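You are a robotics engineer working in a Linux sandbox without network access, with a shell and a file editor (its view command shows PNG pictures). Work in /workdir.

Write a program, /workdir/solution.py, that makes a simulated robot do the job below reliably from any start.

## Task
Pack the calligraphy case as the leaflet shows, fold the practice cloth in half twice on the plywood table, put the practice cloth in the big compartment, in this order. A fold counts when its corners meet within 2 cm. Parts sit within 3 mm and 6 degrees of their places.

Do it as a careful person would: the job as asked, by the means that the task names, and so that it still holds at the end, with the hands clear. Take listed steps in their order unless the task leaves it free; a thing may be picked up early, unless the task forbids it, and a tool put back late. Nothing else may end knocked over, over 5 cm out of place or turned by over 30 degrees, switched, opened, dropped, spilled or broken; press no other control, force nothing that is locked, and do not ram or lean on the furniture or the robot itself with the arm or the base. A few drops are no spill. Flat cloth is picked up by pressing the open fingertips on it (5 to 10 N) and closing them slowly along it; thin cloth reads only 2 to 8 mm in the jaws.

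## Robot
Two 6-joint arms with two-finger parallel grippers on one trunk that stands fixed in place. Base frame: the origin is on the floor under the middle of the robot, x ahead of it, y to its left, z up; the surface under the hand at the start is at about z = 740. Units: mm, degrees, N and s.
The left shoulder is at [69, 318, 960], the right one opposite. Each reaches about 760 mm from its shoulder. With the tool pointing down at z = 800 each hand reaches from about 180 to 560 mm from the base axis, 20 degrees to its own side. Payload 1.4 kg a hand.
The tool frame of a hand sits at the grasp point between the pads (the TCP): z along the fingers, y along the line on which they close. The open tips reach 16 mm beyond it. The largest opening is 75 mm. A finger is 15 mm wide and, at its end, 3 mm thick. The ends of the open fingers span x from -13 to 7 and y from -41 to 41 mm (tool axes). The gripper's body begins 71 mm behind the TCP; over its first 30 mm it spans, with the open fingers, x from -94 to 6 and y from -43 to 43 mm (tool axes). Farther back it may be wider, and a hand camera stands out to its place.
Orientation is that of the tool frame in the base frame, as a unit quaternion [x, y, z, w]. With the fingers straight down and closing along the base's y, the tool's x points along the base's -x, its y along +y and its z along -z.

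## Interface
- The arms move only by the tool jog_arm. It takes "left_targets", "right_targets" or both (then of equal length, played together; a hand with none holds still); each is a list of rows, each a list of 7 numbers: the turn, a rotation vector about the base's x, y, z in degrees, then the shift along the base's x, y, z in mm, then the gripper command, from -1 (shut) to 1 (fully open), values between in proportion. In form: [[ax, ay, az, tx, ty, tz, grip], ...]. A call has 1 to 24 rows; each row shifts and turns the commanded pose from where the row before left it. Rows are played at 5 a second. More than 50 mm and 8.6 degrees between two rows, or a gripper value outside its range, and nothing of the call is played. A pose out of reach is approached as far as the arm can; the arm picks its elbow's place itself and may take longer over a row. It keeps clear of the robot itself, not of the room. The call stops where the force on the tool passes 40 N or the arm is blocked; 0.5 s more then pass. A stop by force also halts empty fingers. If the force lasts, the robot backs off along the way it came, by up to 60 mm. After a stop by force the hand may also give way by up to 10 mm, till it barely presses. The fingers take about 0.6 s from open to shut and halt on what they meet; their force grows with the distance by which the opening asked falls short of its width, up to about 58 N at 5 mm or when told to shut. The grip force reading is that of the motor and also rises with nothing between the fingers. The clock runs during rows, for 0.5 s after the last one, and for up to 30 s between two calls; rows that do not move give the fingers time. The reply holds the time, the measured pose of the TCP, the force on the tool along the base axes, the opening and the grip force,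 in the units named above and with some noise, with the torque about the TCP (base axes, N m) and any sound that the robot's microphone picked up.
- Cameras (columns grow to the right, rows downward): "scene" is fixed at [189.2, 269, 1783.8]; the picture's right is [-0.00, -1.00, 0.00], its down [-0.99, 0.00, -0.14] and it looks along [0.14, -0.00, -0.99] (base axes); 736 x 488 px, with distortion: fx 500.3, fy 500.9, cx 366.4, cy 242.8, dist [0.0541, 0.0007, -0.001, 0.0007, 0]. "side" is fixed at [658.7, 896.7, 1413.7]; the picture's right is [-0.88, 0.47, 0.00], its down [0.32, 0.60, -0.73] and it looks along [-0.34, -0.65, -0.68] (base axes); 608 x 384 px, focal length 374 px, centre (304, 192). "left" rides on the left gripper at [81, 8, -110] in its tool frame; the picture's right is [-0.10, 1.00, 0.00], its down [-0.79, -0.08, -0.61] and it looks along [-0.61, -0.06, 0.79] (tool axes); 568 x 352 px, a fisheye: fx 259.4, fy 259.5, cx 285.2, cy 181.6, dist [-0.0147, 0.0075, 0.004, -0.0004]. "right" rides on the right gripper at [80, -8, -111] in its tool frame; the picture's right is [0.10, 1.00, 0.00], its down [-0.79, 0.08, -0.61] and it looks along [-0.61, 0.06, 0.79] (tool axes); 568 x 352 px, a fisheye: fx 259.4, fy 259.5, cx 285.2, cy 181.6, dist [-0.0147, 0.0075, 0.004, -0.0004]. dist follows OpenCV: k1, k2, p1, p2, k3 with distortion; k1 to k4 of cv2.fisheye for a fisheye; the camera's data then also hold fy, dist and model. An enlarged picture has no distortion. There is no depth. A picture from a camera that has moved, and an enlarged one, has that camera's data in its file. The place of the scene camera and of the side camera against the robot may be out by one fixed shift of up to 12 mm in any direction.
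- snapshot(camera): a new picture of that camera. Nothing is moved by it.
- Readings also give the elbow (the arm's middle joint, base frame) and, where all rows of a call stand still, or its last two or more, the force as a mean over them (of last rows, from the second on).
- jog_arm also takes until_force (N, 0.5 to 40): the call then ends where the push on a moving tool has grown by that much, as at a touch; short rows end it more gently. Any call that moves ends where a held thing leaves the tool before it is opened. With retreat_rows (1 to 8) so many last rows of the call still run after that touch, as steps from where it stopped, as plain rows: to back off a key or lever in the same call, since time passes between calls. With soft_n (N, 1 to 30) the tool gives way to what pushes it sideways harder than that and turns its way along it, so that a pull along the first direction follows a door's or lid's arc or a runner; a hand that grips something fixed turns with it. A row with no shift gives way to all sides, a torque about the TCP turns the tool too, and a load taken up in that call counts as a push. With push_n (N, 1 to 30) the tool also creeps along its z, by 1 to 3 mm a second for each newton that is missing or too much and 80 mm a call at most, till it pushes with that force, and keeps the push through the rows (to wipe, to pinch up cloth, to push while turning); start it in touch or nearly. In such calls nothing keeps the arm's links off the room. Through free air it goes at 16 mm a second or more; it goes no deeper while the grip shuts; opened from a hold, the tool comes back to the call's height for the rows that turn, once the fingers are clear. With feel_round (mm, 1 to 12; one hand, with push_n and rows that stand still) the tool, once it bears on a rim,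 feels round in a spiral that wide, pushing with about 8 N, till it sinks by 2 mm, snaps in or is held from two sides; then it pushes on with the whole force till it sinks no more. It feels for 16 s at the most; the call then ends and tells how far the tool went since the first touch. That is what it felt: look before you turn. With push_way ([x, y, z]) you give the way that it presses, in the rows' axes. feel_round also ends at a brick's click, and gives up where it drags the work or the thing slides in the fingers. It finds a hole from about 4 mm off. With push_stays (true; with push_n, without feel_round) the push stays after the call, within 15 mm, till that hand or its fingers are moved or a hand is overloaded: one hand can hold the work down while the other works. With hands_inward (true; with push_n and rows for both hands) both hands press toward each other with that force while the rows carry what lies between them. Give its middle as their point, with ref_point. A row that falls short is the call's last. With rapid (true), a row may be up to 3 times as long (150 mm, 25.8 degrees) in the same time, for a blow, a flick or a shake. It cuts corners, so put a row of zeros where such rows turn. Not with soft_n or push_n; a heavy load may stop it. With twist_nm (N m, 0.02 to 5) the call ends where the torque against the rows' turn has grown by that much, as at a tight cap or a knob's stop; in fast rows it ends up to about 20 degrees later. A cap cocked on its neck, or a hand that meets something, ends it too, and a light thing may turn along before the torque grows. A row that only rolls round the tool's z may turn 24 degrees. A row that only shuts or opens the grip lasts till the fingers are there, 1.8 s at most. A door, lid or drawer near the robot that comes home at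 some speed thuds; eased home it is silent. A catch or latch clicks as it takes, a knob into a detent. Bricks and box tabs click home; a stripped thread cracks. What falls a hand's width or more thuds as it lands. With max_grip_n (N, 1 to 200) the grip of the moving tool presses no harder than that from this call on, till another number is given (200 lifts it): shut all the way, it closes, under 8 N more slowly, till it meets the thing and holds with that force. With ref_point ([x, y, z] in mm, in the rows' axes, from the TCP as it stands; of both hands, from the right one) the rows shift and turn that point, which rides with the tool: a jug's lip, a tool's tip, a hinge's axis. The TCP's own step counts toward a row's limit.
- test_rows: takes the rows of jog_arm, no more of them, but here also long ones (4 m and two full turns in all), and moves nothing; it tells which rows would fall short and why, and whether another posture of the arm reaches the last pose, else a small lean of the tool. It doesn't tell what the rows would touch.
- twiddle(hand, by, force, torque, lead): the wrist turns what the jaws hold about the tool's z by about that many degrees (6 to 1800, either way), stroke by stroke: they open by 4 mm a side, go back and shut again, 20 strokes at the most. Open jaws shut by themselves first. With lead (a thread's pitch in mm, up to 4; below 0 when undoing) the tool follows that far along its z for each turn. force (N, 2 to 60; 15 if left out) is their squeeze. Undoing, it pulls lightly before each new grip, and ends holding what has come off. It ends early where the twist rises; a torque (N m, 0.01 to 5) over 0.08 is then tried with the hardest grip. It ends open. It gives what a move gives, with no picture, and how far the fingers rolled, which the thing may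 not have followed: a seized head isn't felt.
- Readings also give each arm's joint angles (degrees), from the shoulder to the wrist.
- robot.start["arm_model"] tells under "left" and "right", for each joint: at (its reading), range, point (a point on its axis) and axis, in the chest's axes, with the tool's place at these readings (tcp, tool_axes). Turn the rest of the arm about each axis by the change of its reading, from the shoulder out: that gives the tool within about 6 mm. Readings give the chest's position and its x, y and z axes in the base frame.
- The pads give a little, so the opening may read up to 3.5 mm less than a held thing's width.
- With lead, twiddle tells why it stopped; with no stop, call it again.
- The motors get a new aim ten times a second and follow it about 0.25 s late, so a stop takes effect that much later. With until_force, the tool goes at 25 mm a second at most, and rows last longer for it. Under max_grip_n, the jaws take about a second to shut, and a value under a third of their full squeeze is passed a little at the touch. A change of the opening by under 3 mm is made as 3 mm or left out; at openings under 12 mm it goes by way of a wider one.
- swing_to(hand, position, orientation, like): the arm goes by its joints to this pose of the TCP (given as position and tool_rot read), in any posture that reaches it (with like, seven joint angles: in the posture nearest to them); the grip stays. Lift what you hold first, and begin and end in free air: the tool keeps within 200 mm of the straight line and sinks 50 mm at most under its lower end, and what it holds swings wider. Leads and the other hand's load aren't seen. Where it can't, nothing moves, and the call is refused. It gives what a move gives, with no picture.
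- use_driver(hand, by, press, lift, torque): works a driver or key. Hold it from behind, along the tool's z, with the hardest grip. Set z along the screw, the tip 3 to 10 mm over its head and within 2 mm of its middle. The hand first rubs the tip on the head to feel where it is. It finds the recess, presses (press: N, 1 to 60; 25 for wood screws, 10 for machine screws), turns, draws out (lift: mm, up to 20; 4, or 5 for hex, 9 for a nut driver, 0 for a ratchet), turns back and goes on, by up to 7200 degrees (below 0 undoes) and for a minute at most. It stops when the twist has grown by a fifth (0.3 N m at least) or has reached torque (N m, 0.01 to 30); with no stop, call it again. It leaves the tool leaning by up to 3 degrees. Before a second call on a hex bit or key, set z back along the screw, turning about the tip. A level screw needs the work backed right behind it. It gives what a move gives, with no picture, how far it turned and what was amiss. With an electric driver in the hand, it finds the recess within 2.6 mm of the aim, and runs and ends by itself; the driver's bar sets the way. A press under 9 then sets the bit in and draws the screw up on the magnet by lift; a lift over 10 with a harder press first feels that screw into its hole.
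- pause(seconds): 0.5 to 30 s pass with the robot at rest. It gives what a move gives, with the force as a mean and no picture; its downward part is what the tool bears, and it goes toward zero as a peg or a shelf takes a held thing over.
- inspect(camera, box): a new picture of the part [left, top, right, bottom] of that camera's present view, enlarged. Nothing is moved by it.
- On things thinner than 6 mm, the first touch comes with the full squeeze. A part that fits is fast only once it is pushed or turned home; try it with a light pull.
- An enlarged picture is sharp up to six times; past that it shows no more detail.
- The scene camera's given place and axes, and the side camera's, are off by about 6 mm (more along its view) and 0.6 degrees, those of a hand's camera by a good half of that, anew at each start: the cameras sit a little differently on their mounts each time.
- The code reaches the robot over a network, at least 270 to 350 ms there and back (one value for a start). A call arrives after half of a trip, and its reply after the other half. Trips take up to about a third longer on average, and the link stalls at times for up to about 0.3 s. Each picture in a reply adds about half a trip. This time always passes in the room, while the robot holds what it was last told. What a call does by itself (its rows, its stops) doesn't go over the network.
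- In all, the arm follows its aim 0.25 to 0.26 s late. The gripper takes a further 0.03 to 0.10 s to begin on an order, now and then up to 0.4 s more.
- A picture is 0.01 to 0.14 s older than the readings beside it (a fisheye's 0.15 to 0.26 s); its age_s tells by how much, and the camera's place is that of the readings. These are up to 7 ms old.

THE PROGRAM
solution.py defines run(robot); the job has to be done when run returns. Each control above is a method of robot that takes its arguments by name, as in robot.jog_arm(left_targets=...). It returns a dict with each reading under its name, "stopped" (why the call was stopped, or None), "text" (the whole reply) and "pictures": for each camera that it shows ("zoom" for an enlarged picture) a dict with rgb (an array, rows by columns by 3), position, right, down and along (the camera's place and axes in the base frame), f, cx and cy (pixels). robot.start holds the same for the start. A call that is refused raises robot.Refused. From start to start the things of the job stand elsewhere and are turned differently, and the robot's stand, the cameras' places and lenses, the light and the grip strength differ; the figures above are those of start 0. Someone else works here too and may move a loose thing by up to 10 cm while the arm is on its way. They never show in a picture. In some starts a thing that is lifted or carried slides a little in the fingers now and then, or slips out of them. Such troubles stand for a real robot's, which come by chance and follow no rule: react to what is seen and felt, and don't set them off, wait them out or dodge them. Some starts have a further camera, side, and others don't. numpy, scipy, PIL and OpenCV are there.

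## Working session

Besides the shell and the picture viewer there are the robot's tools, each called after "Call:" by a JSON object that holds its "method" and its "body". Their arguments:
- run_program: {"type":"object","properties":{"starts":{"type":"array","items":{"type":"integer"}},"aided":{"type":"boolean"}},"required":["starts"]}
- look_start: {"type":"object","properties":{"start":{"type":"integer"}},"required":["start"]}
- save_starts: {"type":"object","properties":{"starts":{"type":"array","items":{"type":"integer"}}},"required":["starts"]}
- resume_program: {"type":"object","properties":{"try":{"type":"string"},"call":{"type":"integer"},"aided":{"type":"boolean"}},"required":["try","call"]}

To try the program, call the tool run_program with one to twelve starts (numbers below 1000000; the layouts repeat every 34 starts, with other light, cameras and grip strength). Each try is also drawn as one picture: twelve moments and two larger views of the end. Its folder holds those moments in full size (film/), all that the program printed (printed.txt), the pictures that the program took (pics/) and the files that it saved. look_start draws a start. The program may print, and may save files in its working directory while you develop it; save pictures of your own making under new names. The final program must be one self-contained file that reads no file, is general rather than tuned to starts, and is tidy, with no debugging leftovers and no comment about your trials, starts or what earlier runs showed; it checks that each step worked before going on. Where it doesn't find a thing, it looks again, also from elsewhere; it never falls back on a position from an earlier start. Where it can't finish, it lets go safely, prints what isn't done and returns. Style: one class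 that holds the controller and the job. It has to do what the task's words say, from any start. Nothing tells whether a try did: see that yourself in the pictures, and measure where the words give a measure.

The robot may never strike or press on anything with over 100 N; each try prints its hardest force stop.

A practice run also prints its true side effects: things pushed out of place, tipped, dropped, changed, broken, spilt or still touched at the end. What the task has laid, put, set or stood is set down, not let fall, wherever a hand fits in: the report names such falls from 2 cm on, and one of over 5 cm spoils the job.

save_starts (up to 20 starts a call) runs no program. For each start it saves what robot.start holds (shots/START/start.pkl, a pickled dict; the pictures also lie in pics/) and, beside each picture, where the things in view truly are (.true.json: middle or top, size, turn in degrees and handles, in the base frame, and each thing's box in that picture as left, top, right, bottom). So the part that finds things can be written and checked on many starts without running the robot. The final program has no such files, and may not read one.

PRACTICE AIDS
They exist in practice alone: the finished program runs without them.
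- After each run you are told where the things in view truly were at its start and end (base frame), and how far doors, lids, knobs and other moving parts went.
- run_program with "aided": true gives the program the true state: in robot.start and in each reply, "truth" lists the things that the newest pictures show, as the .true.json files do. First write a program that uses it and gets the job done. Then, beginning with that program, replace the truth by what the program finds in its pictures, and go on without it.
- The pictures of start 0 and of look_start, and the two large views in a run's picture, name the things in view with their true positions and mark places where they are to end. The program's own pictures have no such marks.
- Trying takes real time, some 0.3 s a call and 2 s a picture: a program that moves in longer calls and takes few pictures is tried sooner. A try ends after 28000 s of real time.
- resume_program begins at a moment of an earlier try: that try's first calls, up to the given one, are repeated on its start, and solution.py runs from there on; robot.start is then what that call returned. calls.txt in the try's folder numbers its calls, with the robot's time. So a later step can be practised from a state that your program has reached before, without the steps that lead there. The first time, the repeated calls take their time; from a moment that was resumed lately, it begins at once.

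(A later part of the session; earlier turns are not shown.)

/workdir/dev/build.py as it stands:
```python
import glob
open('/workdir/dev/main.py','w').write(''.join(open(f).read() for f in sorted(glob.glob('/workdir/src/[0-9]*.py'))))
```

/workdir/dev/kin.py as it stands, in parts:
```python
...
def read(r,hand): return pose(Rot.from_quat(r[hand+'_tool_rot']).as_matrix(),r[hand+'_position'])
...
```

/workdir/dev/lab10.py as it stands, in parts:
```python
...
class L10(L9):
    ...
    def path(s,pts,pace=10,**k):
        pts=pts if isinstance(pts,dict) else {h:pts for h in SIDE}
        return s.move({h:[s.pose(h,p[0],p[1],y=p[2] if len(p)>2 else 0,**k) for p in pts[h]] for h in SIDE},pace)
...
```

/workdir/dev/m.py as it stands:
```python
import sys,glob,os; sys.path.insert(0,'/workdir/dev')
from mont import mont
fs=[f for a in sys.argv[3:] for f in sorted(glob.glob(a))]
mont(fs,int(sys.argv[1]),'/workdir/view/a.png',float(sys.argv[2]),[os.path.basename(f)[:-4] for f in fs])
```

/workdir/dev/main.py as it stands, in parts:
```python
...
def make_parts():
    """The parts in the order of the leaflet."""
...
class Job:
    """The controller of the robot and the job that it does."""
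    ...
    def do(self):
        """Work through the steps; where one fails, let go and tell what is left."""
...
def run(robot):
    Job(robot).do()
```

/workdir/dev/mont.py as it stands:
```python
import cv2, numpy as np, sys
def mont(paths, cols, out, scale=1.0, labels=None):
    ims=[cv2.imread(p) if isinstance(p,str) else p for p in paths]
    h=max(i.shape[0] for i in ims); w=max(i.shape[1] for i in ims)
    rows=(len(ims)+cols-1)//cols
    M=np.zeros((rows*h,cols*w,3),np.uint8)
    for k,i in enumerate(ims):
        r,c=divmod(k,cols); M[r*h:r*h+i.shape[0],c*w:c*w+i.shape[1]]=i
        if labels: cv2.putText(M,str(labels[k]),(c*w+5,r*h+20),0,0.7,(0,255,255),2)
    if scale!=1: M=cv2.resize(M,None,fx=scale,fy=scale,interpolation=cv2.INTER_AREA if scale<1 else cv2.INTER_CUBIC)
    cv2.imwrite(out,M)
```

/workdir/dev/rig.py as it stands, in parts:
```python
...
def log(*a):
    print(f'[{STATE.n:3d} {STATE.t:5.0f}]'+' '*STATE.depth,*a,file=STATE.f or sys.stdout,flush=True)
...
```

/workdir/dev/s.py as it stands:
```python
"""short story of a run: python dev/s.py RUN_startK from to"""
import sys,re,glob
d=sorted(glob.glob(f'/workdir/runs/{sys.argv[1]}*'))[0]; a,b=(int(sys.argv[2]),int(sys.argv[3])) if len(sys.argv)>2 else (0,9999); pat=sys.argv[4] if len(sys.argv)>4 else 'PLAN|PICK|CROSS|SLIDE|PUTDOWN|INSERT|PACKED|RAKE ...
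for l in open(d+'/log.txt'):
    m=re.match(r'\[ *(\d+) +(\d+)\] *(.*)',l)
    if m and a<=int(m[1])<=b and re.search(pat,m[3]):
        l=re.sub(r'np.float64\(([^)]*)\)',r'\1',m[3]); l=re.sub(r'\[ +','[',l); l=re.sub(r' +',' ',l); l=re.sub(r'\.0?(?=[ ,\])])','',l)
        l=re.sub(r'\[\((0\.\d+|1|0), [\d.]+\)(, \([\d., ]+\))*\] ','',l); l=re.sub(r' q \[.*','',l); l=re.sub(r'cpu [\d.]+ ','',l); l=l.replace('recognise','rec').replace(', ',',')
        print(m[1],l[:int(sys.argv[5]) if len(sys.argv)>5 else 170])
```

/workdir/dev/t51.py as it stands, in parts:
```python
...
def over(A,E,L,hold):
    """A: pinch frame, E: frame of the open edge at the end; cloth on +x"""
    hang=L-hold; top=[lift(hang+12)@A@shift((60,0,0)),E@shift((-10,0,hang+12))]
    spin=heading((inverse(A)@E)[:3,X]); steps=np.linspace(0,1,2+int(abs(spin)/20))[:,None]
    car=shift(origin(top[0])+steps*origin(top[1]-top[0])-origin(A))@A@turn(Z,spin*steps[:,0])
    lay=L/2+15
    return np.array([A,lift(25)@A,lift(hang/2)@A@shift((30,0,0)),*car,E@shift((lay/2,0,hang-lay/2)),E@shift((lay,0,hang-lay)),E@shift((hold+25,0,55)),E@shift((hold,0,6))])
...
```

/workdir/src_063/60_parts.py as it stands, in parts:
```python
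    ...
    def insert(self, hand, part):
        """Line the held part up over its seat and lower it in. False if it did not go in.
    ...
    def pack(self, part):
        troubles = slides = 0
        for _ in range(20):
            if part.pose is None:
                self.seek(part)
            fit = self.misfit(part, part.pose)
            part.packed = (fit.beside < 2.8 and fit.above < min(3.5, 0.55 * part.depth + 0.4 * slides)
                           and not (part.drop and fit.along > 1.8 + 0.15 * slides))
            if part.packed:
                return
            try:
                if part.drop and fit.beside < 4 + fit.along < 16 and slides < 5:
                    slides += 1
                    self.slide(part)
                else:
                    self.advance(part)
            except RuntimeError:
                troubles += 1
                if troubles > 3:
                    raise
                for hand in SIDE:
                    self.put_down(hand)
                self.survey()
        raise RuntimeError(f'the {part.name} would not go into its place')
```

```bash
cd /workdir; python - <<'E'
import glob,os,time,re
for s in (380,397):
    d=f'runs/063_start{s}'; L=open(d+'/log.txt').read(); T={int(a):int(b) for a,b in re.findall(r'^\[\s*(\d+)\s+(\d+)\]',L,re.M)}
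    ck=sorted((int(f.split('ck_')[1].split('_')[0]),os.path.getmtime(f),f[-10:]) for f in glob.glob(d+'/ck_*'))
    t=lambda n:T[min(T,key=lambda k:abs(k-n))]
    print(s,[(time.strftime('%H:%M',time.gmtime(b[1])),b[0],round((b[1]-a[1])/max(t(b[0])-t(a[0]),1),2)) for a,b in zip(ck,ck[1:])])
E
ls runs/063_start397/ck_*; n=$(ls runs/063_start397/ck_*_p7.pkl | sed 's/.*ck_//; s/_.*//'); m=$(ls runs/063_start397/ck_*_p8.pkl | sed 's/.*ck_//; s/_.*//'); python dev/s.py 063_start397 $((10#$m-22)) $((10#$m+1)) '' 190 | tail -45; grep -n "class Recorder" -A22 dev/rig.py; python dev/m.py 4 0.55 'runs/063_start376/x*cloth.png' 'runs/063_start378/x*cloth.png'
```

```text
380 [('06:15', 90, 2.48), ('06:18', 136, 2.48), ('06:22', 199, 2.29), ('06:27', 254, 2.36), ('06:31', 306, 2.55), ('06:35', 362, 2.43), ('06:38', 407, 2.21), ('06:41', 458, 2.46), ('07:13', 910, 2.73), ('07:17', 957, 2.18), ('07:27', 1026, 4.13)]
397 [('06:18', 93, 2.42), ('06:21', 138, 2.18), ('06:24', 187, 2.17), ('06:28', 248, 2.36), ('06:32', 301, 2.43), ('06:36', 366, 2.36), ('06:40', 425, 2.25), ('06:43', 476, 2.43), ('06:47', 538, 2.44), ('06:51', 605, 1.98), ('06:59', 659, 3.52)]
runs/063_start397/ck_138_p2.pkl
runs/063_start397/ck_187_p3.pkl
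runs/063_start397/ck_248_p4.pkl
runs/063_start397/ck_301_p5.pkl
runs/063_start397/ck_366_p6.pkl
runs/063_start397/ck_425_p7.pkl
runs/063_start397/ck_476_p8.pkl
runs/063_start397/ck_47_p0.pkl
runs/063_start397/ck_538_p9.pkl
runs/063_start397/ck_605_packed.pkl
runs/063_start397/ck_659_stow.pkl
runs/063_start397/ck_93_p1.pkl
454 gap right 51 -> 51.7
455 gap right 0 -> 51.0
456 localise right True tries 1 [265 0] [0.81 0 ] corr [0.05 -0.11 -0.12 -0.47 -0.44 0.06] sd [0.18 0.19 0.21 0.73 0.73 0.45] cpu 0.09
456 hold right True [162] [0.82] change [0.11 -3.17 -0.08 -0.66 0.06 0.03] true [([283,-148,752],-179,0)] est [284.9 -139.3 753.6] yaw -89.3 lean 1.3
456 PICK stone cover True gap 51.0
457 move right to [284.9 -137.6 805.9] err [0.3 -1 1.9] [0.1 -0 -0 ] lead [-0.1 -1 -1 0.7 -0.2 0.5] gap 51.0
458 dest [-63.4 -136.9 33.2] yaw 179.9 lean 0 True
460 move right to [286.2 -369.5 824 ] err [-2.3 0.2 0.3] [0.1 0.6 -0.5] lead [-0.1 0.8 0.5 -0.7 0.6 -0.2] gap 51.0
461 localise right True tries 1 [436 0] [0.88 0 ] corr [0.02 -0.14 0.07 -0.6 -0.06 -0.15] sd [0.22 0.26 0.27 1.12 0.76 0.58] cpu 0.1
461 hold right True [160] [0.82] change [0.04 -1.14 0.06 -0.16 -0.01 0.05] beside 1.38 above 33.9 off [-0.06 0.75 -0.69 0.89 -0.16 33.31] true [([282,-377,805],89,2)] est [283.2 -369.2 806.5] ya
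462 move right to [291.2 -370.8 805.8] err [0.9 -1.5 0.9] [-0.1 -0.1 -0.2] lead [-0.1 1 0.7 -0.4 -0.7 0.6] gap 51.0
463 localise right True tries 1 [408 0] [0.88 0 ] corr [-0.06 -0.08 0.02 -0.37 0.31 -0.08] sd [0.13 0.15 0.16 0.61 0.44 0.4 ] cpu 0.1
463 hold right True [165] [0.91] change [-0.16 0.61 0.4 -2.83 0.25 7.66] beside 8.61 above 8.6 off [0.41 1.26 -0.65 -7.71 2.45 7.51] true [([289,-379,787],89,1)] est [291.8 -372 780.7] yaw 178.7
463 aim mm [1.61 7.67 0.96 0.79]
464 move right to [286 -370.3 808.4] err [-0.5 0.7 0.7] [-0 0 0] lead [-0.1 0 -0.3 1 0.6 0.8] gap 51.0
466 localise right True tries 1 [405 0] [0.86 0 ] corr [0.07 0.14 0.06 0.61 -0.3 0.25] sd [0.12 0.14 0.14 0.53 0.37 0.34] cpu 0.08
466 hold right True [160] [0.99] change [-0.03 -0.17 0.08 -0.08 0.03 0.2 ] beside 1.40 above 11.4 off [-0.35 -0.63 -0.05 1.14 -0.55 10.8 ] true [([280,-377,791],90,3)] est [283 -368.9 784 ] yaw 
466 aim mm [1.89 -2.74 -0.27 0.04]
467 move right to [286.2 -369.9 808.7] err [-1.4 -0.1 0.3] [-0.1 0.2 -0 ] lead [0 -0.1 -0.3 -0.5 0.1 0.1] gap 51.0
469 localise right True tries 1 [406 0] [0.88 0 ] corr [-0.03 -0.03 0.04 -0.12 -0 0.09] sd [0.09 0.11 0.11 0.4 0.29 0.3 ] cpu 0.1
469 hold right True [161] [0.91] change [-0.01 -0.1 -0.11 0.02 0.09 0.05] beside 1.08 above 10.1 off [-0.21 -0.05 0.01 -1.07 0.01 9.95] true [([283,-378,790],90,2)] est [285.2 -369.4 783.1] yaw 
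469 aim mm [1.87 -0.22 -0.3 -0.03]
470 move right to [285 -369.8 796.9] err [-2 -0.3 1.9] [-0 0.6 -0.2] lead [0.4 1 0.8 -1.3 -0.6 -0.4] gap 51.0
471 localise right True tries 1 [396 0] [0.84 0 ] corr [-0.03 -0.05 0.02 -0.18 0.08 -0.12] sd [0.12 0.14 0.14 0.54 0.39 0.34] cpu 0.09
471 hold right True [161] [0.98] change [0.02 -0.04 0.01 0 0.02 0.06] beside 1.99 above 0.7 off [0.01 -0.68 -0.28 1.7 0.4 0.22] true [([280,-378,781],90,3)] est [282.4 -369.8 773.4] yaw 179 lean
471 INSERT stone cover True
472 gap right 70 -> 69.9
473 move right to [283.3 -370.5 841.3] err [-0.1 -0.2 1.5] [0 -0.3 -0.1] lead [0.1 -0.8 -1 0.7 -0.1 0 ] gap 69.9
474 localise right True tries 1 [471 0] [0.87 0 ] corr [0.03 -0.06 -0.11 -0.36 0.06 0.02] sd [0.17 0.2 0.21 0.82 0.57 0.47] cpu 0.1
474 rec stone cover merit 1.15 [283.2 -370.1 773.2] yaw 179.2 lean 0.7 moved [-0.9 -0.7 0 ] true [([280,-378,779],90,5)]
475 move right to [294.4 -291.9 863 ] err [0.8 1 1.1] [0.4 -0.2 -0.4] lead [0.4 -1.1 -0.7 0.6 0.2 -0.4] gap 69.9
476 localise right True tries 1 [562 45] [0.77 1 ] corr [-0.08 -0.11 -0.02 -0.46 0.43 -0.1 ] sd [0.17 0.2 0.21 0.82 0.59 0.48] cpu 0.11
476 CROSS stone cover [np.True_,np.True_] [309] [0.74] [282.5 -370.7 774.9] yaw 179.8 lean 0.7 moved [-0.7 -0.6 1.7] beside 2.47 above 2.3 along 1.6 incase [-65,-138.28,34.94] true [([280,-378,7
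476 PACKED stone cover beside 2.47 above 2.32
477 PLAN seal left grasp [-0 0 22] cost 0 26 tool [355 293 790] tilt 0
19:class Recorder:
20-    def __init__(s,robot):
21-        s.robot=robot; s.start=robot.start; s.Refused=robot.Refused; s.f=open('calls.pkl','wb'); pickle.dump(('start',{},pack(s.start)),s.f); STATE.f=open('log.txt','w'); seen(s.start)
22-    def __getattr__(s,name):
23-        def call(**kw):
24-            try: r=getattr(s.robot,name)(**kw)
25-            except s.Refused as e:
26-                log('REFUSED',name,e); pickle.dump((name,kw,str(e)),s.f); s.f.flush(); raise
27-            STATE.n+=1; seen(r); pickle.dump((name,kw,pack(r)),s.f); s.f.flush()
28-            if r.get('stopped') or 'out of reach' in r.get('text',''): log('STOP',name,r['text'][:300].replace('\n',' | '))
29-            return r
30-        return call
31-def calls(d):
32-    f=open(d+'/calls.pkl','rb'); out=[]
33-    while True:
34-        try: out.append(pickle.load(f))
35-        except (EOFError,pickle.UnpicklingError): return out
36-class Done(BaseException): pass
37-class Replay:
38-    class Refused(Exception): pass
39-    def __init__(s,d,until=None): s.c=calls(d); s.start=unpack(s.c[0][2]); s.k=0; s.until=until; STATE.n=0; seen(s.start)
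40-    def __getattr__(s,name):
41-        def call(**kw):
```

View /workdir/view/a.png

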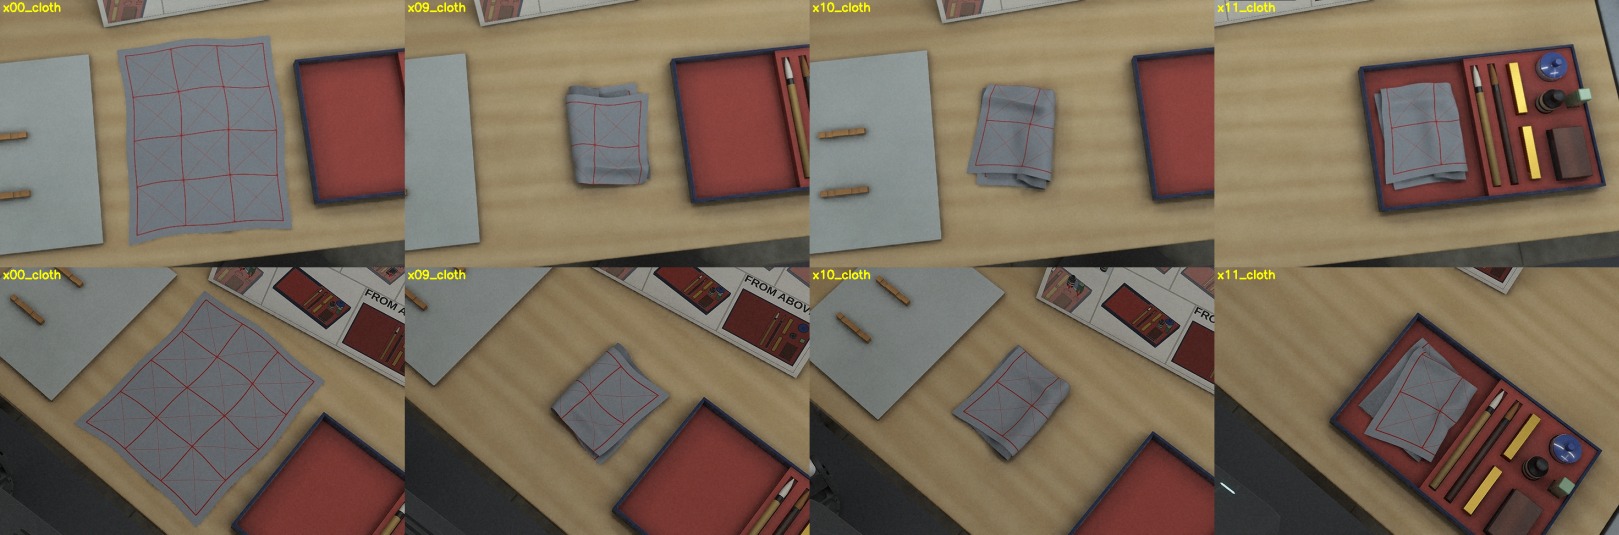

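```bash
cd /workdir; grep -ho "PACKED stone cover.*" runs/06[03]_*/log.txt | cut -c20-50 | tr '\n' ';'; echo; grep -ho "PACKED p.*cover.*" runs/06[03]_*/log.txt | cut -c18-50 | tr '\n' ';'; grep -n "cover'" dev/main.py
```

```text
beside 0.93 above 1.07;beside 1.07 above 1.69;beside 2.35 above 0.74;beside 1.84 above 1.68;beside 1.71 above 1.80;beside 1.05 above 1.63;beside 2.44 above 1.70;beside 1.04 above 1.77;beside 1.03 above 2.20;beside 1.68 above 1.95;beside 1.39 above 0.10;beside 1.05 above 0.67;beside 1.17 above 2.24;beside 0.67 above -0.29;beside 1.67 above -0.33;beside 0.85 above -1.28;beside 0.95 above 1.03;beside 1.38 above 1.71;beside 2.47 above 2.32;beside 1.59 above 0.24;beside 1.03 above 1.93;
beside 1.91 above -0.10;beside 1.60 above -0.54;beside 1.66 above 0.09;beside 0.66 above -0.31;beside 1.69 above 0.52;beside 1.87 above 0.68;beside 0.63 above -0.04;beside 1.49 above 0.11;beside 1.13 above -0.26;beside 1.33 above -0.68;beside 0.89 above 0.03;beside 1.78 above 0.20;beside 1.50 above 0.50;beside 1.53 above 0.51;beside 0.82 above 0.86;beside 0.93 above 0.40;beside 0.29 above 0.69;beside 1.76 above 0.57;beside 1.52 above 0.02;beside 1.00 above 0.31;beside 1.05 above 0.03;662:    pot_cover = make_part('pot cover', [lathe((17, 0), (17, 6.7)),
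666:    stone_cover = make_part('stone cover', [block(85, 52, 8.5, 17), block(71, 38, 0, 8.5)], [],
```

```bash
cd /workdir; python - <<'E'
import sys; sys.path.insert(0,'dev')
s=open('src/60_parts.py').read()
a="""                           and not (part.drop and fit.along > 1.8 + 0.15 * slides))"""
b="""                           and not (part.drop and fit.along > 1.8 + 0.15 * slides)
                           and not (part.base and np.hypot(fit.beside, max(fit.above, 0)) > 3.1))"""
assert s.count(a)==1; open('src/60_parts.py','w').write(s.replace(a,b))
E
python dev/build.py; python - <<'E'
import calendar
s=open('/workdir/dev/main.py').read(); t=calendar.timegm((*__import__('time').gmtime()[:3],8,36,0))
a="def run(robot):\n    Job(robot).do()\n"; assert s.endswith(a)
open('/workdir/solution.py','w').write(s[:-len(a)]+f'''def run(robot):
    import time
    job = Job(robot)
    send = job.send

    def timed(*args, **options):
        if 0 < time.time() - {t} < 150:
            raise TimeoutError
        return send(*args, **options)

    job.send = timed
    try:
        job.do()
    except TimeoutError:
        print('Cut off: the practice time is over.')
''')
import sys,time; sys.path.insert(0,'/workdir'); import solution; print(t-time.time(),[(p.name,bool(p.base)) for p in solution.make_parts()])
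E
```

```text
3497.0043630599976 [('beige brush', False), ('brown brush', False), ('paperweight', False), ('paperweight', False), ('paste pot', False), ('ink stone', False), ('pot cover', True), ('stone cover', True), ('seal', False), ('ink bottle', False)]
```

Call:
{"method": "run_program", "body": {"starts": [420,421,422,423,424,425,426,427,428,429]}}

```text
start 420: the program ran to its end; ended at 1638 s after 1138 calls; force stops 0; side effects: none; picture: runs/064_start420/film.png
truly, at the start (base frame, mm): beige writing brush middle [463.0, 528.0, 764.0], turned -90.0 degrees; brass paperweight middle [395.0, 599.0, 757.0], turned 48.0 degrees; brown writing brush middle [463.0, 488.0, 764.0], turned -90.0 degrees; brass paperweight middle [601.0, 556.0, 758.0], turned 10.0 degrees; ink stone middle [358.0, 334.0, 757.0], turned 3.0 degrees; black ink bottle middle [492.0, 622.0, 773.0], turned -82.0 degrees; stone seal middle [413.0, 337.0, 768.0], turned 77.0 degrees; seal paste pot middle [596.0, 391.0, 760.0], turned -90.0 degrees; ink stone cover middle [484.0, 347.0, 756.0], turned 151.0 degrees; paste pot cover middle [598.0, 467.0, 763.0], turned -90.0 degrees; practice cloth middle [464.0, 169.0, 741.0], its own corners [[290.0, 314.0, 741.0], [287.0, 40.0, 741.0], [630.0, 32.0, 741.0], [633.0, 305.0, 741.0]], 100% lying open; plywood table top [648.0, 155.0, 740.0], turned 90.0 degrees; big compartment top [448.0, -95.0, 744.0], turned -90.0 degrees; calligraphy parts board middle [463.0, 475.0, 750.0], turned -90.0 degrees; calligraphy case middle [448.0, -190.0, 753.0], turned -90.0 degrees
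truly, at the end (base frame, mm): beige writing brush middle [447.0, -200.0, 763.0], turned -90.0 degrees; brass paperweight middle [391.0, -262.0, 764.0], turned 90.0 degrees; brown writing brush middle [447.0, -229.0, 763.0], turned -90.0 degrees; brass paperweight middle [511.0, -87.0, 753.0], turned -151.0 degrees; ink stone middle [358.0, 334.0, 757.0], turned 3.0 degrees; black ink bottle middle [492.0, 622.0, 773.0], turned -82.0 degrees; stone seal middle [413.0, 337.0, 768.0], turned 77.0 degrees; seal paste pot middle [596.0, 391.0, 760.0], turned -90.0 degrees; ink stone cover middle [484.0, 347.0, 756.0], turned 151.0 degrees; paste pot cover middle [598.0, 467.0, 763.0], turned -90.0 degrees; practice cloth middle [464.0, 169.0, 741.0], its own corners [[290.0, 314.0, 741.0], [287.0, 40.0, 741.0], [630.0, 32.0, 741.0], [633.0, 305.0, 741.0]], 100% lying open; plywood table top [648.0, 155.0, 740.0], turned 90.0 degrees; big compartment top [448.0, -95.0, 744.0], turned -90.0 degrees; letter rail middle [421.0, -602.0, 759.0], turned -90.0 degrees; blue letter tile middle [488.0, -539.0, 780.0], turned -90.0 degrees; orange letter tile middle [488.0, -581.0, 780.0], turned -90.0 degrees
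Stopped: the paperweight would not go into its place. Not done: pack the paperweight, pack the paste pot, pack the ink stone, pack the pot cover, pack the stone cover, pack the seal, pack the ink bottle, fold the cloth twice, put the cloth in the big compartment.

start 421: the program ran to its end; ended at 1492 s after 845 calls; force stops 0; side effects: none; picture: runs/064_start421/film.png
truly, at the start (base frame, mm): beige writing brush middle [411.0, 567.0, 764.0], turned -91.0 degrees; brass paperweight middle [252.0, 634.0, 758.0], turned -110.0 degrees; brown writing brush middle [411.0, 527.0, 764.0], turned -91.0 degrees; brass paperweight middle [453.0, 649.0, 756.0], turned -2.0 degrees; ink stone middle [297.0, 446.0, 760.0], turned -91.0 degrees; black ink bottle middle [522.0, 686.0, 756.0], turned 1.0 degrees; stone seal middle [288.0, 383.0, 768.0], turned 176.0 degrees; seal paste pot middle [564.0, 438.0, 760.0], turned -158.0 degrees; ink stone cover middle [404.0, 445.0, 757.0], turned -91.0 degrees; paste pot cover middle [545.0, 504.0, 763.0], turned -91.0 degrees; practice cloth middle [414.0, 219.0, 741.0], its own corners [[240.0, 364.0, 741.0], [237.0, 90.0, 741.0], [580.0, 82.0, 741.0], [583.0, 355.0, 741.0]], 100% lying open; plywood table top [598.0, 205.0, 740.0], turned 90.0 degrees; big compartment top [398.0, -45.0, 744.0], turned -90.0 degrees; calligraphy case middle [398.0, -140.0, 753.0], turned -90.0 degrees; calligraphy parts board middle [410.0, 515.0, 750.0], turned -91.0 degrees
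truly, at the end (base frame, mm): beige writing brush middle [397.0, -150.0, 763.0], turned -90.0 degrees; brass paperweight middle [341.0, -213.0, 764.0], turned 91.0 degrees; brown writing brush middle [397.0, -180.0, 763.0], turned -90.0 degrees; brass paperweight middle [454.0, -213.0, 764.0], turned 89.0 degrees; ink stone middle [335.0, -276.0, 763.0], turned -89.0 degrees; black ink bottle middle [423.0, -258.0, 785.0], turned 10.0 degrees; stone seal middle [422.0, -303.0, 780.0], turned -180.0 degrees; seal paste pot middle [484.0, -278.0, 763.0], turned 110.0 degrees; ink stone cover middle [334.0, -275.0, 775.0], turned 90.0 degrees; paste pot cover middle [483.0, -277.0, 781.0], turned 178.0 degrees; practice cloth middle [393.0, -44.0, 749.0], its own corners [[302.0, 18.0, 749.0], [313.0, 15.0, 745.0], [312.0, 18.0, 747.0], [316.0, 24.0, 748.0]], 28% lying open; plywood table top [598.0, 205.0, 740.0], turned 90.0 degrees; big compartment top [398.0, -45.0, 744.0], turned -90.0 degrees; letter rail middle [371.0, -552.0, 759.0], turned -90.0 degrees; orange letter tile middle [438.0, -531.0, 780.0], turned -90.0 degrees; blue letter tile middle [438.0, -489.0, 780.0], turned -90.0 degrees

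start 422: the program ran to its end; ended at 1272 s after 708 calls; force stops 0; side effects: none; picture: runs/064_start422/film.png
truly, at the start (base frame, mm): beige writing brush middle [403.0, 536.0, 764.0], turned -88.0 degrees; brass paperweight middle [342.0, 579.0, 758.0], turned -88.0 degrees; brown writing brush middle [405.0, 496.0, 764.0], turned -88.0 degrees; brass paperweight middle [457.0, 614.0, 756.0], turned -116.0 degrees; ink stone middle [249.0, 338.0, 758.0], turned -24.0 degrees; black ink bottle middle [400.0, 455.0, 782.0], turned 76.0 degrees; stone seal middle [470.0, 337.0, 768.0], turned 6.0 degrees; seal paste pot middle [532.0, 358.0, 757.0], turned -96.0 degrees; ink stone cover middle [373.0, 357.0, 757.0], turned -3.0 degrees; paste pot cover middle [540.0, 479.0, 763.0], turned -88.0 degrees; practice cloth middle [414.0, 169.0, 741.0], its own corners [[240.0, 314.0, 741.0], [237.0, 40.0, 741.0], [580.0, 32.0, 741.0], [583.0, 305.0, 741.0]], 100% lying open; plywood table top [598.0, 155.0, 740.0], turned 90.0 degrees; big compartment top [398.0, -95.0, 744.0], turned -90.0 degrees; calligraphy parts board middle [405.0, 483.0, 750.0], turned -88.0 degrees; calligraphy case middle [398.0, -190.0, 753.0], turned -90.0 degrees
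truly, at the end (base frame, mm): beige writing brush middle [399.0, -200.0, 763.0], turned -90.0 degrees; brass paperweight middle [455.0, -263.0, 764.0], turned 90.0 degrees; brown writing brush middle [398.0, -229.0, 763.0], turned -90.0 degrees; brass paperweight middle [341.0, -263.0, 764.0], turned 90.0 degrees; ink stone middle [333.0, -326.0, 763.0], turned -90.0 degrees; black ink bottle middle [423.0, -308.0, 785.0], turned -12.0 degrees; stone seal middle [422.0, -355.0, 780.0], turned 90.0 degrees; seal paste pot middle [485.0, -328.0, 763.0], turned 178.0 degrees; ink stone cover middle [333.0, -327.0, 775.0], turned -90.0 degrees; paste pot cover middle [486.0, -327.0, 781.0], turned -179.0 degrees; practice cloth middle [393.0, -93.0, 748.0], its own corners [[299.0, -31.0, 748.0], [321.0, -28.0, 745.0], [319.0, -27.0, 747.0], [308.0, -29.0, 747.0]], 27% lying open; plywood table top [598.0, 155.0, 740.0], turned 90.0 degrees; big compartment top [398.0, -95.0, 744.0], turned -90.0 degrees; letter rail middle [371.0, -602.0, 759.0], turned -90.0 degrees; blue letter tile middle [438.0, -539.0, 780.0], turned -90.0 degrees; orange letter tile middle [438.0, -581.0, 780.0], turned -90.0 degrees

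start 423: the program ran to its end; ended at 1307 s after 700 calls; force stops 0; side effects: none; picture: runs/064_start423/film.png
truly, at the start (base frame, mm): beige writing brush middle [413.0, 578.0, 764.0], turned -90.0 degrees; brass paperweight middle [363.0, 654.0, 757.0], turned 5.0 degrees; brown writing brush middle [413.0, 538.0, 764.0], turned -90.0 degrees; brass paperweight middle [400.0, 647.0, 758.0], turned -1.0 degrees; ink stone middle [283.0, 415.0, 760.0], turned 43.0 degrees; black ink bottle middle [259.0, 604.0, 782.0], turned -31.0 degrees; stone seal middle [620.0, 612.0, 750.0], turned 29.0 degrees; seal paste pot middle [554.0, 386.0, 756.0], turned 71.0 degrees; ink stone cover middle [408.0, 455.0, 757.0], turned -90.0 degrees; paste pot cover middle [509.0, 467.0, 763.0], turned 70.0 degrees; practice cloth middle [414.0, 220.0, 741.0], its own corners [[240.0, 364.0, 741.0], [237.0, 90.0, 741.0], [580.0, 82.0, 741.0], [583.0, 355.0, 741.0]], 100% lying open; plywood table top [598.0, 205.0, 740.0], turned 90.0 degrees; big compartment top [398.0, -45.0, 744.0], turned -90.0 degrees; calligraphy case middle [398.0, -140.0, 753.0], turned -90.0 degrees; calligraphy parts board middle [413.0, 525.0, 750.0], turned -90.0 degrees
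truly, at the end (base frame, mm): beige writing brush middle [399.0, -149.0, 763.0], turned -90.0 degrees; brass paperweight middle [343.0, -213.0, 764.0], turned 91.0 degrees; brown writing brush middle [397.0, -178.0, 763.0], turned -90.0 degrees; brass paperweight middle [454.0, -213.0, 764.0], turned 91.0 degrees; ink stone middle [333.0, -275.0, 763.0], turned 90.0 degrees; black ink bottle middle [423.0, -257.0, 785.0], turned 56.0 degrees; stone seal middle [423.0, -305.0, 780.0], turned 90.0 degrees; seal paste pot middle [484.0, -279.0, 763.0], turned 165.0 degrees; ink stone cover middle [333.0, -276.0, 775.0], turned 91.0 degrees; paste pot cover middle [485.0, -280.0, 781.0], turned 110.0 degrees; practice cloth middle [395.0, -47.0, 749.0], its own corners [[301.0, 11.0, 749.0], [315.0, 15.0, 745.0], [312.0, 14.0, 747.0], [315.0, 14.0, 748.0]], 28% lying open; plywood table top [598.0, 205.0, 740.0], turned 90.0 degrees; big compartment top [398.0, -45.0, 744.0], turned -90.0 degrees; letter rail middle [371.0, -552.0, 759.0], turned -90.0 degrees; orange letter tile middle [438.0, -531.0, 780.0], turned -90.0 degrees; blue letter tile middle [438.0, -489.0, 780.0], turned -90.0 degrees

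start 424: the program ran to its end; ended at 1955 s after 1189 calls; force stops 0; side effects: cal seal is still touched; cal seal does not stay where it was left; picture: runs/064_start424/film.png
truly, at the start (base frame, mm): beige writing brush middle [513.0, 528.0, 764.0], turned -90.0 degrees; brass paperweight middle [356.0, 496.0, 758.0], turned -40.0 degrees; brown writing brush middle [513.0, 488.0, 764.0], turned -90.0 degrees; brass paperweight middle [408.0, 620.0, 749.0], turned -112.0 degrees; ink stone middle [376.0, 390.0, 760.0], turned 126.0 degrees; black ink bottle middle [586.0, 443.0, 782.0], turned -90.0 degrees; stone seal middle [543.0, 298.0, 751.0], turned -91.0 degrees; seal paste pot middle [693.0, 542.0, 756.0], turned 167.0 degrees; ink stone cover middle [508.0, 405.0, 757.0], turned -90.0 degrees; paste pot cover middle [648.0, 467.0, 763.0], turned -90.0 degrees; practice cloth middle [514.0, 169.0, 741.0], its own corners [[340.0, 314.0, 741.0], [337.0, 40.0, 741.0], [680.0, 32.0, 741.0], [683.0, 305.0, 741.0]], 100% lying open; plywood table top [698.0, 155.0, 740.0], turned 90.0 degrees; big compartment top [498.0, -95.0, 744.0], turned -90.0 degrees; calligraphy parts board middle [513.0, 475.0, 750.0], turned -90.0 degrees; calligraphy case middle [498.0, -190.0, 753.0], turned -90.0 degrees
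truly, at the end (base frame, mm): beige writing brush middle [498.0, -199.0, 763.0], turned -90.0 degrees; brass paperweight middle [554.0, -263.0, 764.0], turned 90.0 degrees; brown writing brush middle [499.0, -230.0, 763.0], turned -90.0 degrees; brass paperweight middle [442.0, -263.0, 764.0], turned 89.0 degrees; ink stone middle [434.0, -326.0, 763.0], turned 90.0 degrees; black ink bottle middle [586.0, 443.0, 782.0], turned -90.0 degrees; stone seal middle [431.0, -55.0, 783.0], turned -120.0 degrees; seal paste pot middle [583.0, -328.0, 763.0], turned -8.0 degrees; ink stone cover middle [434.0, -326.0, 775.0], turned -89.0 degrees; paste pot cover middle [584.0, -328.0, 781.0], turned 89.0 degrees; practice cloth middle [514.0, 169.0, 741.0], its own corners [[340.0, 314.0, 741.0], [337.0, 40.0, 741.0], [680.0, 32.0, 741.0], [683.0, 305.0, 741.0]], 100% lying open; plywood table top [698.0, 155.0, 740.0], turned 90.0 degrees; big compartment top [498.0, -95.0, 744.0], turned -90.0 degrees; calligraphy case middle [498.0, -190.0, 753.0], turned -90.0 degrees; blue letter tile middle [538.0, -539.0, 780.0], turned -90.0 degrees; letter rail middle [471.0, -602.0, 759.0], turned -90.0 degrees
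Cut off: the practice time is over.

start 425: the program ran to its end; ended at 1154 s after 647 calls; force stops 0; side effects: none; picture: runs/064_start425/film.png
truly, at the start (base frame, mm): beige writing brush middle [363.0, 478.0, 764.0], turned -90.0 degrees; brass paperweight middle [217.0, 557.0, 756.0], turned 1.0 degrees; brown writing brush middle [363.0, 438.0, 764.0], turned -90.0 degrees; brass paperweight middle [444.0, 543.0, 758.0], turned -52.0 degrees; ink stone middle [251.0, 355.0, 760.0], turned -90.0 degrees; black ink bottle middle [436.0, 393.0, 782.0], turned -90.0 degrees; stone seal middle [583.0, 363.0, 750.0], turned -168.0 degrees; seal paste pot middle [505.0, 297.0, 758.0], turned 97.0 degrees; ink stone cover middle [358.0, 355.0, 757.0], turned -90.0 degrees; paste pot cover middle [498.0, 417.0, 763.0], turned -90.0 degrees; practice cloth middle [364.0, 119.0, 741.0], its own corners [[190.0, 264.0, 741.0], [187.0, -10.0, 741.0], [530.0, -18.0, 741.0], [533.0, 255.0, 741.0]], 100% lying open; plywood table top [548.0, 105.0, 740.0], turned 90.0 degrees; big compartment top [348.0, -145.0, 744.0], turned -90.0 degrees; calligraphy parts board middle [363.0, 425.0, 750.0], turned -90.0 degrees; calligraphy leaflet middle [648.0, 43.0, 873.0], turned -94.0 degrees; calligraphy case middle [348.0, -240.0, 753.0], turned -90.0 degrees
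truly, at the end (base frame, mm): beige writing brush middle [348.0, -250.0, 763.0], turned -90.0 degrees; brass paperweight middle [291.0, -313.0, 764.0], turned 89.0 degrees; brown writing brush middle [349.0, -279.0, 763.0], turned -90.0 degrees; brass paperweight middle [403.0, -313.0, 764.0], turned 89.0 degrees; ink stone middle [283.0, -377.0, 763.0], turned 90.0 degrees; black ink bottle middle [371.0, -356.0, 785.0], turned -5.0 degrees; stone seal middle [371.0, -405.0, 780.0], turned 90.0 degrees; seal paste pot middle [434.0, -377.0, 763.0], turned 128.0 degrees; ink stone cover middle [282.0, -376.0, 775.0], turned 90.0 degrees; paste pot cover middle [435.0, -377.0, 781.0], turned -94.0 degrees; practice cloth middle [342.0, -144.0, 749.0], its own corners [[250.0, -84.0, 749.0], [263.0, -84.0, 745.0], [262.0, -81.0, 747.0], [263.0, -77.0, 748.0]], 27% lying open; plywood table top [548.0, 105.0, 740.0], turned 90.0 degrees; big compartment top [348.0, -145.0, 744.0], turned -90.0 degrees; blue letter tile middle [388.0, -589.0, 780.0], turned -90.0 degrees; letter rail middle [321.0, -652.0, 759.0], turned -90.0 degrees; orange letter tile middle [388.0, -631.0, 780.0], turned -90.0 degrees

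start 426: the program ran to its end; ended at 1461 s after 818 calls; force stops 0; side effects: none; picture: runs/064_start426/film.png
truly, at the start (base frame, mm): beige writing brush middle [363.0, 428.0, 764.0], turned -90.0 degrees; brass paperweight middle [262.0, 500.0, 757.0], turned -55.0 degrees; brown writing brush middle [363.0, 388.0, 764.0], turned -90.0 degrees; brass paperweight middle [420.0, 515.0, 755.0], turned 174.0 degrees; ink stone middle [229.0, 269.0, 760.0], turned -145.0 degrees; black ink bottle middle [436.0, 343.0, 782.0], turned -90.0 degrees; stone seal middle [479.0, 240.0, 768.0], turned 138.0 degrees; seal paste pot middle [496.0, 291.0, 760.0], turned -90.0 degrees; ink stone cover middle [363.0, 244.0, 755.0], turned 18.0 degrees; paste pot cover middle [498.0, 367.0, 763.0], turned -90.0 degrees; practice cloth middle [365.0, 70.0, 741.0], its own corners [[190.0, 214.0, 741.0], [188.0, -60.0, 741.0], [531.0, -67.0, 741.0], [533.0, 205.0, 741.0]], 100% lying open; plywood table top [548.0, 55.0, 740.0], turned 90.0 degrees; big compartment top [348.0, -195.0, 744.0], turned -90.0 degrees; calligraphy parts board middle [363.0, 375.0, 750.0], turned -90.0 degrees; calligraphy case middle [348.0, -290.0, 753.0], turned -90.0 degrees; calligraphy leaflet middle [658.0, -44.0, 873.0], turned -73.0 degrees
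truly, at the end (base frame, mm): beige writing brush middle [349.0, -299.0, 763.0], turned -90.0 degrees; brass paperweight middle [291.0, -363.0, 764.0], turned -90.0 degrees; brown writing brush middle [349.0, -329.0, 763.0], turned -90.0 degrees; brass paperweight middle [405.0, -363.0, 764.0], turned -91.0 degrees; ink stone middle [285.0, -427.0, 763.0], turned -90.0 degrees; black ink bottle middle [373.0, -408.0, 785.0], turned -64.0 degrees; stone seal middle [372.0, -455.0, 780.0], turned -90.0 degrees; seal paste pot middle [435.0, -428.0, 763.0], turned -64.0 degrees; ink stone cover middle [284.0, -427.0, 775.0], turned 91.0 degrees; paste pot cover middle [436.0, -428.0, 781.0], turned 94.0 degrees; practice cloth middle [352.0, -201.0, 749.0], its own corners [[263.0, -136.0, 749.0], [281.0, -129.0, 745.0], [281.0, -129.0, 747.0], [275.0, -135.0, 748.0]], 27% lying open; plywood table top [548.0, 55.0, 740.0], turned 90.0 degrees; big compartment top [348.0, -195.0, 744.0], turned -90.0 degrees; blue letter tile middle [388.0, -639.0, 780.0], turned -90.0 degrees; orange letter tile middle [388.0, -681.0, 780.0], turned -90.0 degrees; letter rail middle [321.0, -702.0, 759.0], turned -90.0 degrees

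start 427: the program ran to its end; ended at 1379 s after 809 calls; force stops 0; side effects: none; picture: runs/064_start427/film.png
truly, at the start (base frame, mm): beige writing brush middle [363.0, 528.0, 764.0], turned -90.0 degrees; brass paperweight middle [279.0, 604.0, 756.0], turned 65.0 degrees; brown writing brush middle [363.0, 488.0, 764.0], turned -90.0 degrees; brass paperweight middle [503.0, 548.0, 758.0], turned -18.0 degrees; ink stone middle [251.0, 405.0, 760.0], turned -90.0 degrees; black ink bottle middle [424.0, 587.0, 782.0], turned -30.0 degrees; stone seal middle [179.0, 469.0, 768.0], turned -3.0 degrees; seal paste pot middle [496.0, 391.0, 760.0], turned -90.0 degrees; ink stone cover middle [351.0, 362.0, 757.0], turned -173.0 degrees; paste pot cover middle [498.0, 467.0, 763.0], turned -90.0 degrees; practice cloth middle [364.0, 169.0, 741.0], its own corners [[190.0, 313.0, 741.0], [187.0, 41.0, 741.0], [530.0, 32.0, 741.0], [532.0, 304.0, 741.0]], 100% lying open; plywood table top [548.0, 155.0, 740.0], turned 90.0 degrees; big compartment top [348.0, -95.0, 744.0], turned -90.0 degrees; calligraphy parts board middle [363.0, 475.0, 750.0], turned -90.0 degrees; calligraphy case middle [348.0, -190.0, 753.0], turned -90.0 degrees; calligraphy leaflet middle [655.0, 20.0, 873.0], turned -83.0 degrees
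truly, at the end (base frame, mm): beige writing brush middle [347.0, -198.0, 763.0], turned -90.0 degrees; brass paperweight middle [291.0, -263.0, 764.0], turned 91.0 degrees; brown writing brush middle [347.0, -228.0, 763.0], turned -90.0 degrees; brass paperweight middle [404.0, -262.0, 764.0], turned 91.0 degrees; ink stone middle [283.0, -326.0, 763.0], turned -90.0 degrees; black ink bottle middle [371.0, -306.0, 785.0], turned -26.0 degrees; stone seal middle [372.0, -354.0, 780.0], turned 90.0 degrees; seal paste pot middle [434.0, -328.0, 763.0], turned -35.0 degrees; ink stone cover middle [283.0, -327.0, 775.0], turned -90.0 degrees; paste pot cover middle [435.0, -328.0, 781.0], turned -57.0 degrees; practice cloth middle [343.0, -89.0, 749.0], its own corners [[250.0, -27.0, 749.0], [265.0, -29.0, 745.0], [264.0, -27.0, 747.0], [263.0, -22.0, 748.0]], 27% lying open; plywood table top [548.0, 155.0, 740.0], turned 90.0 degrees; big compartment top [347.0, -94.0, 744.0], turned -90.0 degrees; letter rail middle [321.0, -602.0, 759.0], turned -90.0 degrees; blue letter tile middle [388.0, -539.0, 780.0], turned -90.0 degrees; orange letter tile middle [388.0, -581.0, 780.0], turned -90.0 degrees

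start 428: the program ran to its end; ended at 1299 s after 740 calls; force stops 0; side effects: none; picture: runs/064_start428/film.png
truly, at the start (base frame, mm): beige writing brush middle [413.0, 528.0, 764.0], turned -90.0 degrees; brass paperweight middle [324.0, 448.0, 758.0], turned -93.0 degrees; brown writing brush middle [413.0, 488.0, 764.0], turned -90.0 degrees; brass paperweight middle [374.0, 621.0, 749.0], turned 77.0 degrees; ink stone middle [243.0, 370.0, 759.0], turned -175.0 degrees; black ink bottle middle [408.0, 438.0, 782.0], turned 70.0 degrees; stone seal middle [595.0, 574.0, 768.0], turned 87.0 degrees; seal paste pot middle [506.0, 365.0, 760.0], turned 44.0 degrees; ink stone cover middle [354.0, 341.0, 754.0], turned -87.0 degrees; paste pot cover middle [548.0, 467.0, 763.0], turned -90.0 degrees; practice cloth middle [415.0, 170.0, 741.0], its own corners [[240.0, 313.0, 741.0], [239.0, 40.0, 741.0], [578.0, 33.0, 741.0], [583.0, 305.0, 741.0]], 100% lying open; plywood table top [598.0, 155.0, 740.0], turned 90.0 degrees; big compartment top [398.0, -95.0, 744.0], turned -90.0 degrees; calligraphy case middle [398.0, -190.0, 753.0], turned -90.0 degrees; calligraphy parts board middle [413.0, 475.0, 750.0], turned -90.0 degrees; calligraphy leaflet middle [681.0, 98.0, 873.0], turned -97.0 degrees
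truly, at the end (base frame, mm): beige writing brush middle [398.0, -199.0, 763.0], turned -90.0 degrees; brass paperweight middle [455.0, -264.0, 764.0], turned 90.0 degrees; brown writing brush middle [398.0, -229.0, 763.0], turned -90.0 degrees; brass paperweight middle [343.0, -263.0, 764.0], turned 89.0 degrees; ink stone middle [333.0, -326.0, 763.0], turned -90.0 degrees; black ink bottle middle [423.0, -307.0, 785.0], turned 75.0 degrees; stone seal middle [422.0, -355.0, 780.0], turned 90.0 degrees; seal paste pot middle [485.0, -328.0, 763.0], turned 133.0 degrees; ink stone cover middle [332.0, -326.0, 775.0], turned 91.0 degrees; paste pot cover middle [486.0, -328.0, 781.0], turned -68.0 degrees; practice cloth middle [393.0, -91.0, 749.0], its own corners [[303.0, -27.0, 750.0], [311.0, -33.0, 745.0], [310.0, -32.0, 747.0], [318.0, -21.0, 748.0]], 27% lying open; plywood table top [598.0, 155.0, 740.0], turned 90.0 degrees; big compartment top [398.0, -95.0, 744.0], turned -90.0 degrees; letter rail middle [371.0, -602.0, 759.0], turned -90.0 degrees; blue letter tile middle [438.0, -539.0, 780.0], turned -90.0 degrees; orange letter tile middle [438.0, -581.0, 780.0], turned -90.0 degrees

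start 429: the program ran to its end; ended at 1216 s after 717 calls; force stops 0; side effects: none; picture: runs/064_start429/film.png
truly, at the start (base frame, mm): beige writing brush middle [413.0, 478.0, 764.0], turned -90.0 degrees; brass paperweight middle [328.0, 520.0, 758.0], turned -99.0 degrees; brown writing brush middle [413.0, 438.0, 764.0], turned -90.0 degrees; brass paperweight middle [405.0, 375.0, 758.0], turned 111.0 degrees; ink stone middle [262.0, 331.0, 760.0], turned 161.0 degrees; black ink bottle middle [474.0, 574.0, 773.0], turned 26.0 degrees; stone seal middle [486.0, 330.0, 777.0], turned -90.0 degrees; seal paste pot middle [556.0, 294.0, 757.0], turned 100.0 degrees; ink stone cover middle [583.0, 551.0, 755.0], turned 39.0 degrees; paste pot cover middle [548.0, 417.0, 763.0], turned -90.0 degrees; practice cloth middle [414.0, 120.0, 741.0], its own corners [[240.0, 264.0, 741.0], [237.0, -10.0, 741.0], [580.0, -18.0, 741.0], [583.0, 255.0, 741.0]], 100% lying open; plywood table top [598.0, 105.0, 740.0], turned 90.0 degrees; big compartment top [398.0, -145.0, 744.0], turned -90.0 degrees; calligraphy parts board middle [413.0, 425.0, 750.0], turned -90.0 degrees; calligraphy case middle [398.0, -240.0, 753.0], turned -90.0 degrees
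truly, at the end (base frame, mm): beige writing brush middle [398.0, -249.0, 763.0], turned -90.0 degrees; brass paperweight middle [343.0, -313.0, 764.0], turned 89.0 degrees; brown writing brush middle [398.0, -278.0, 763.0], turned -90.0 degrees; brass paperweight middle [455.0, -313.0, 764.0], turned -90.0 degrees; ink stone middle [333.0, -376.0, 763.0], turned 90.0 degrees; black ink bottle middle [423.0, -357.0, 785.0], turned 116.0 degrees; stone seal middle [423.0, -405.0, 780.0], turned -90.0 degrees; seal paste pot middle [485.0, -378.0, 763.0], turned -20.0 degrees; ink stone cover middle [334.0, -376.0, 775.0], turned -91.0 degrees; paste pot cover middle [485.0, -378.0, 781.0], turned -153.0 degrees; practice cloth middle [396.0, -143.0, 749.0], its own corners [[306.0, -82.0, 749.0], [318.0, -78.0, 745.0], [318.0, -76.0, 747.0], [313.0, -84.0, 748.0]], 27% lying open; plywood table top [598.0, 105.0, 740.0], turned 90.0 degrees; big compartment top [398.0, -145.0, 744.0], turned -90.0 degrees; blue letter tile middle [438.0, -589.0, 780.0], turned -90.0 degrees; letter rail middle [371.0, -652.0, 759.0], turned -90.0 degrees; red letter tile middle [438.0, -673.0, 780.0], turned -90.0 degrees
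```

```bash
cd /workdir; diff dev/main.py solution.py; cp dev/main.py solution.py; python -c "import ast;ast.parse(open('solution.py').read());print('ok')"; tail -3 solution.py
```

```text
2704c2704,2717
<     Job(robot).do()
---
>     import time
>     job = Job(robot)
>     send = job.send
> 
>     def timed(*args, **options):
>         if 0 < time.time() - 1798360560 < 150:
>             raise TimeoutError
>         return send(*args, **options)
> 
>     job.send = timed
>     try:
>         job.do()
>     except TimeoutError:
>         print('Cut off: the practice time is over.')
ok

def run(robot):
    Job(robot).do()
```

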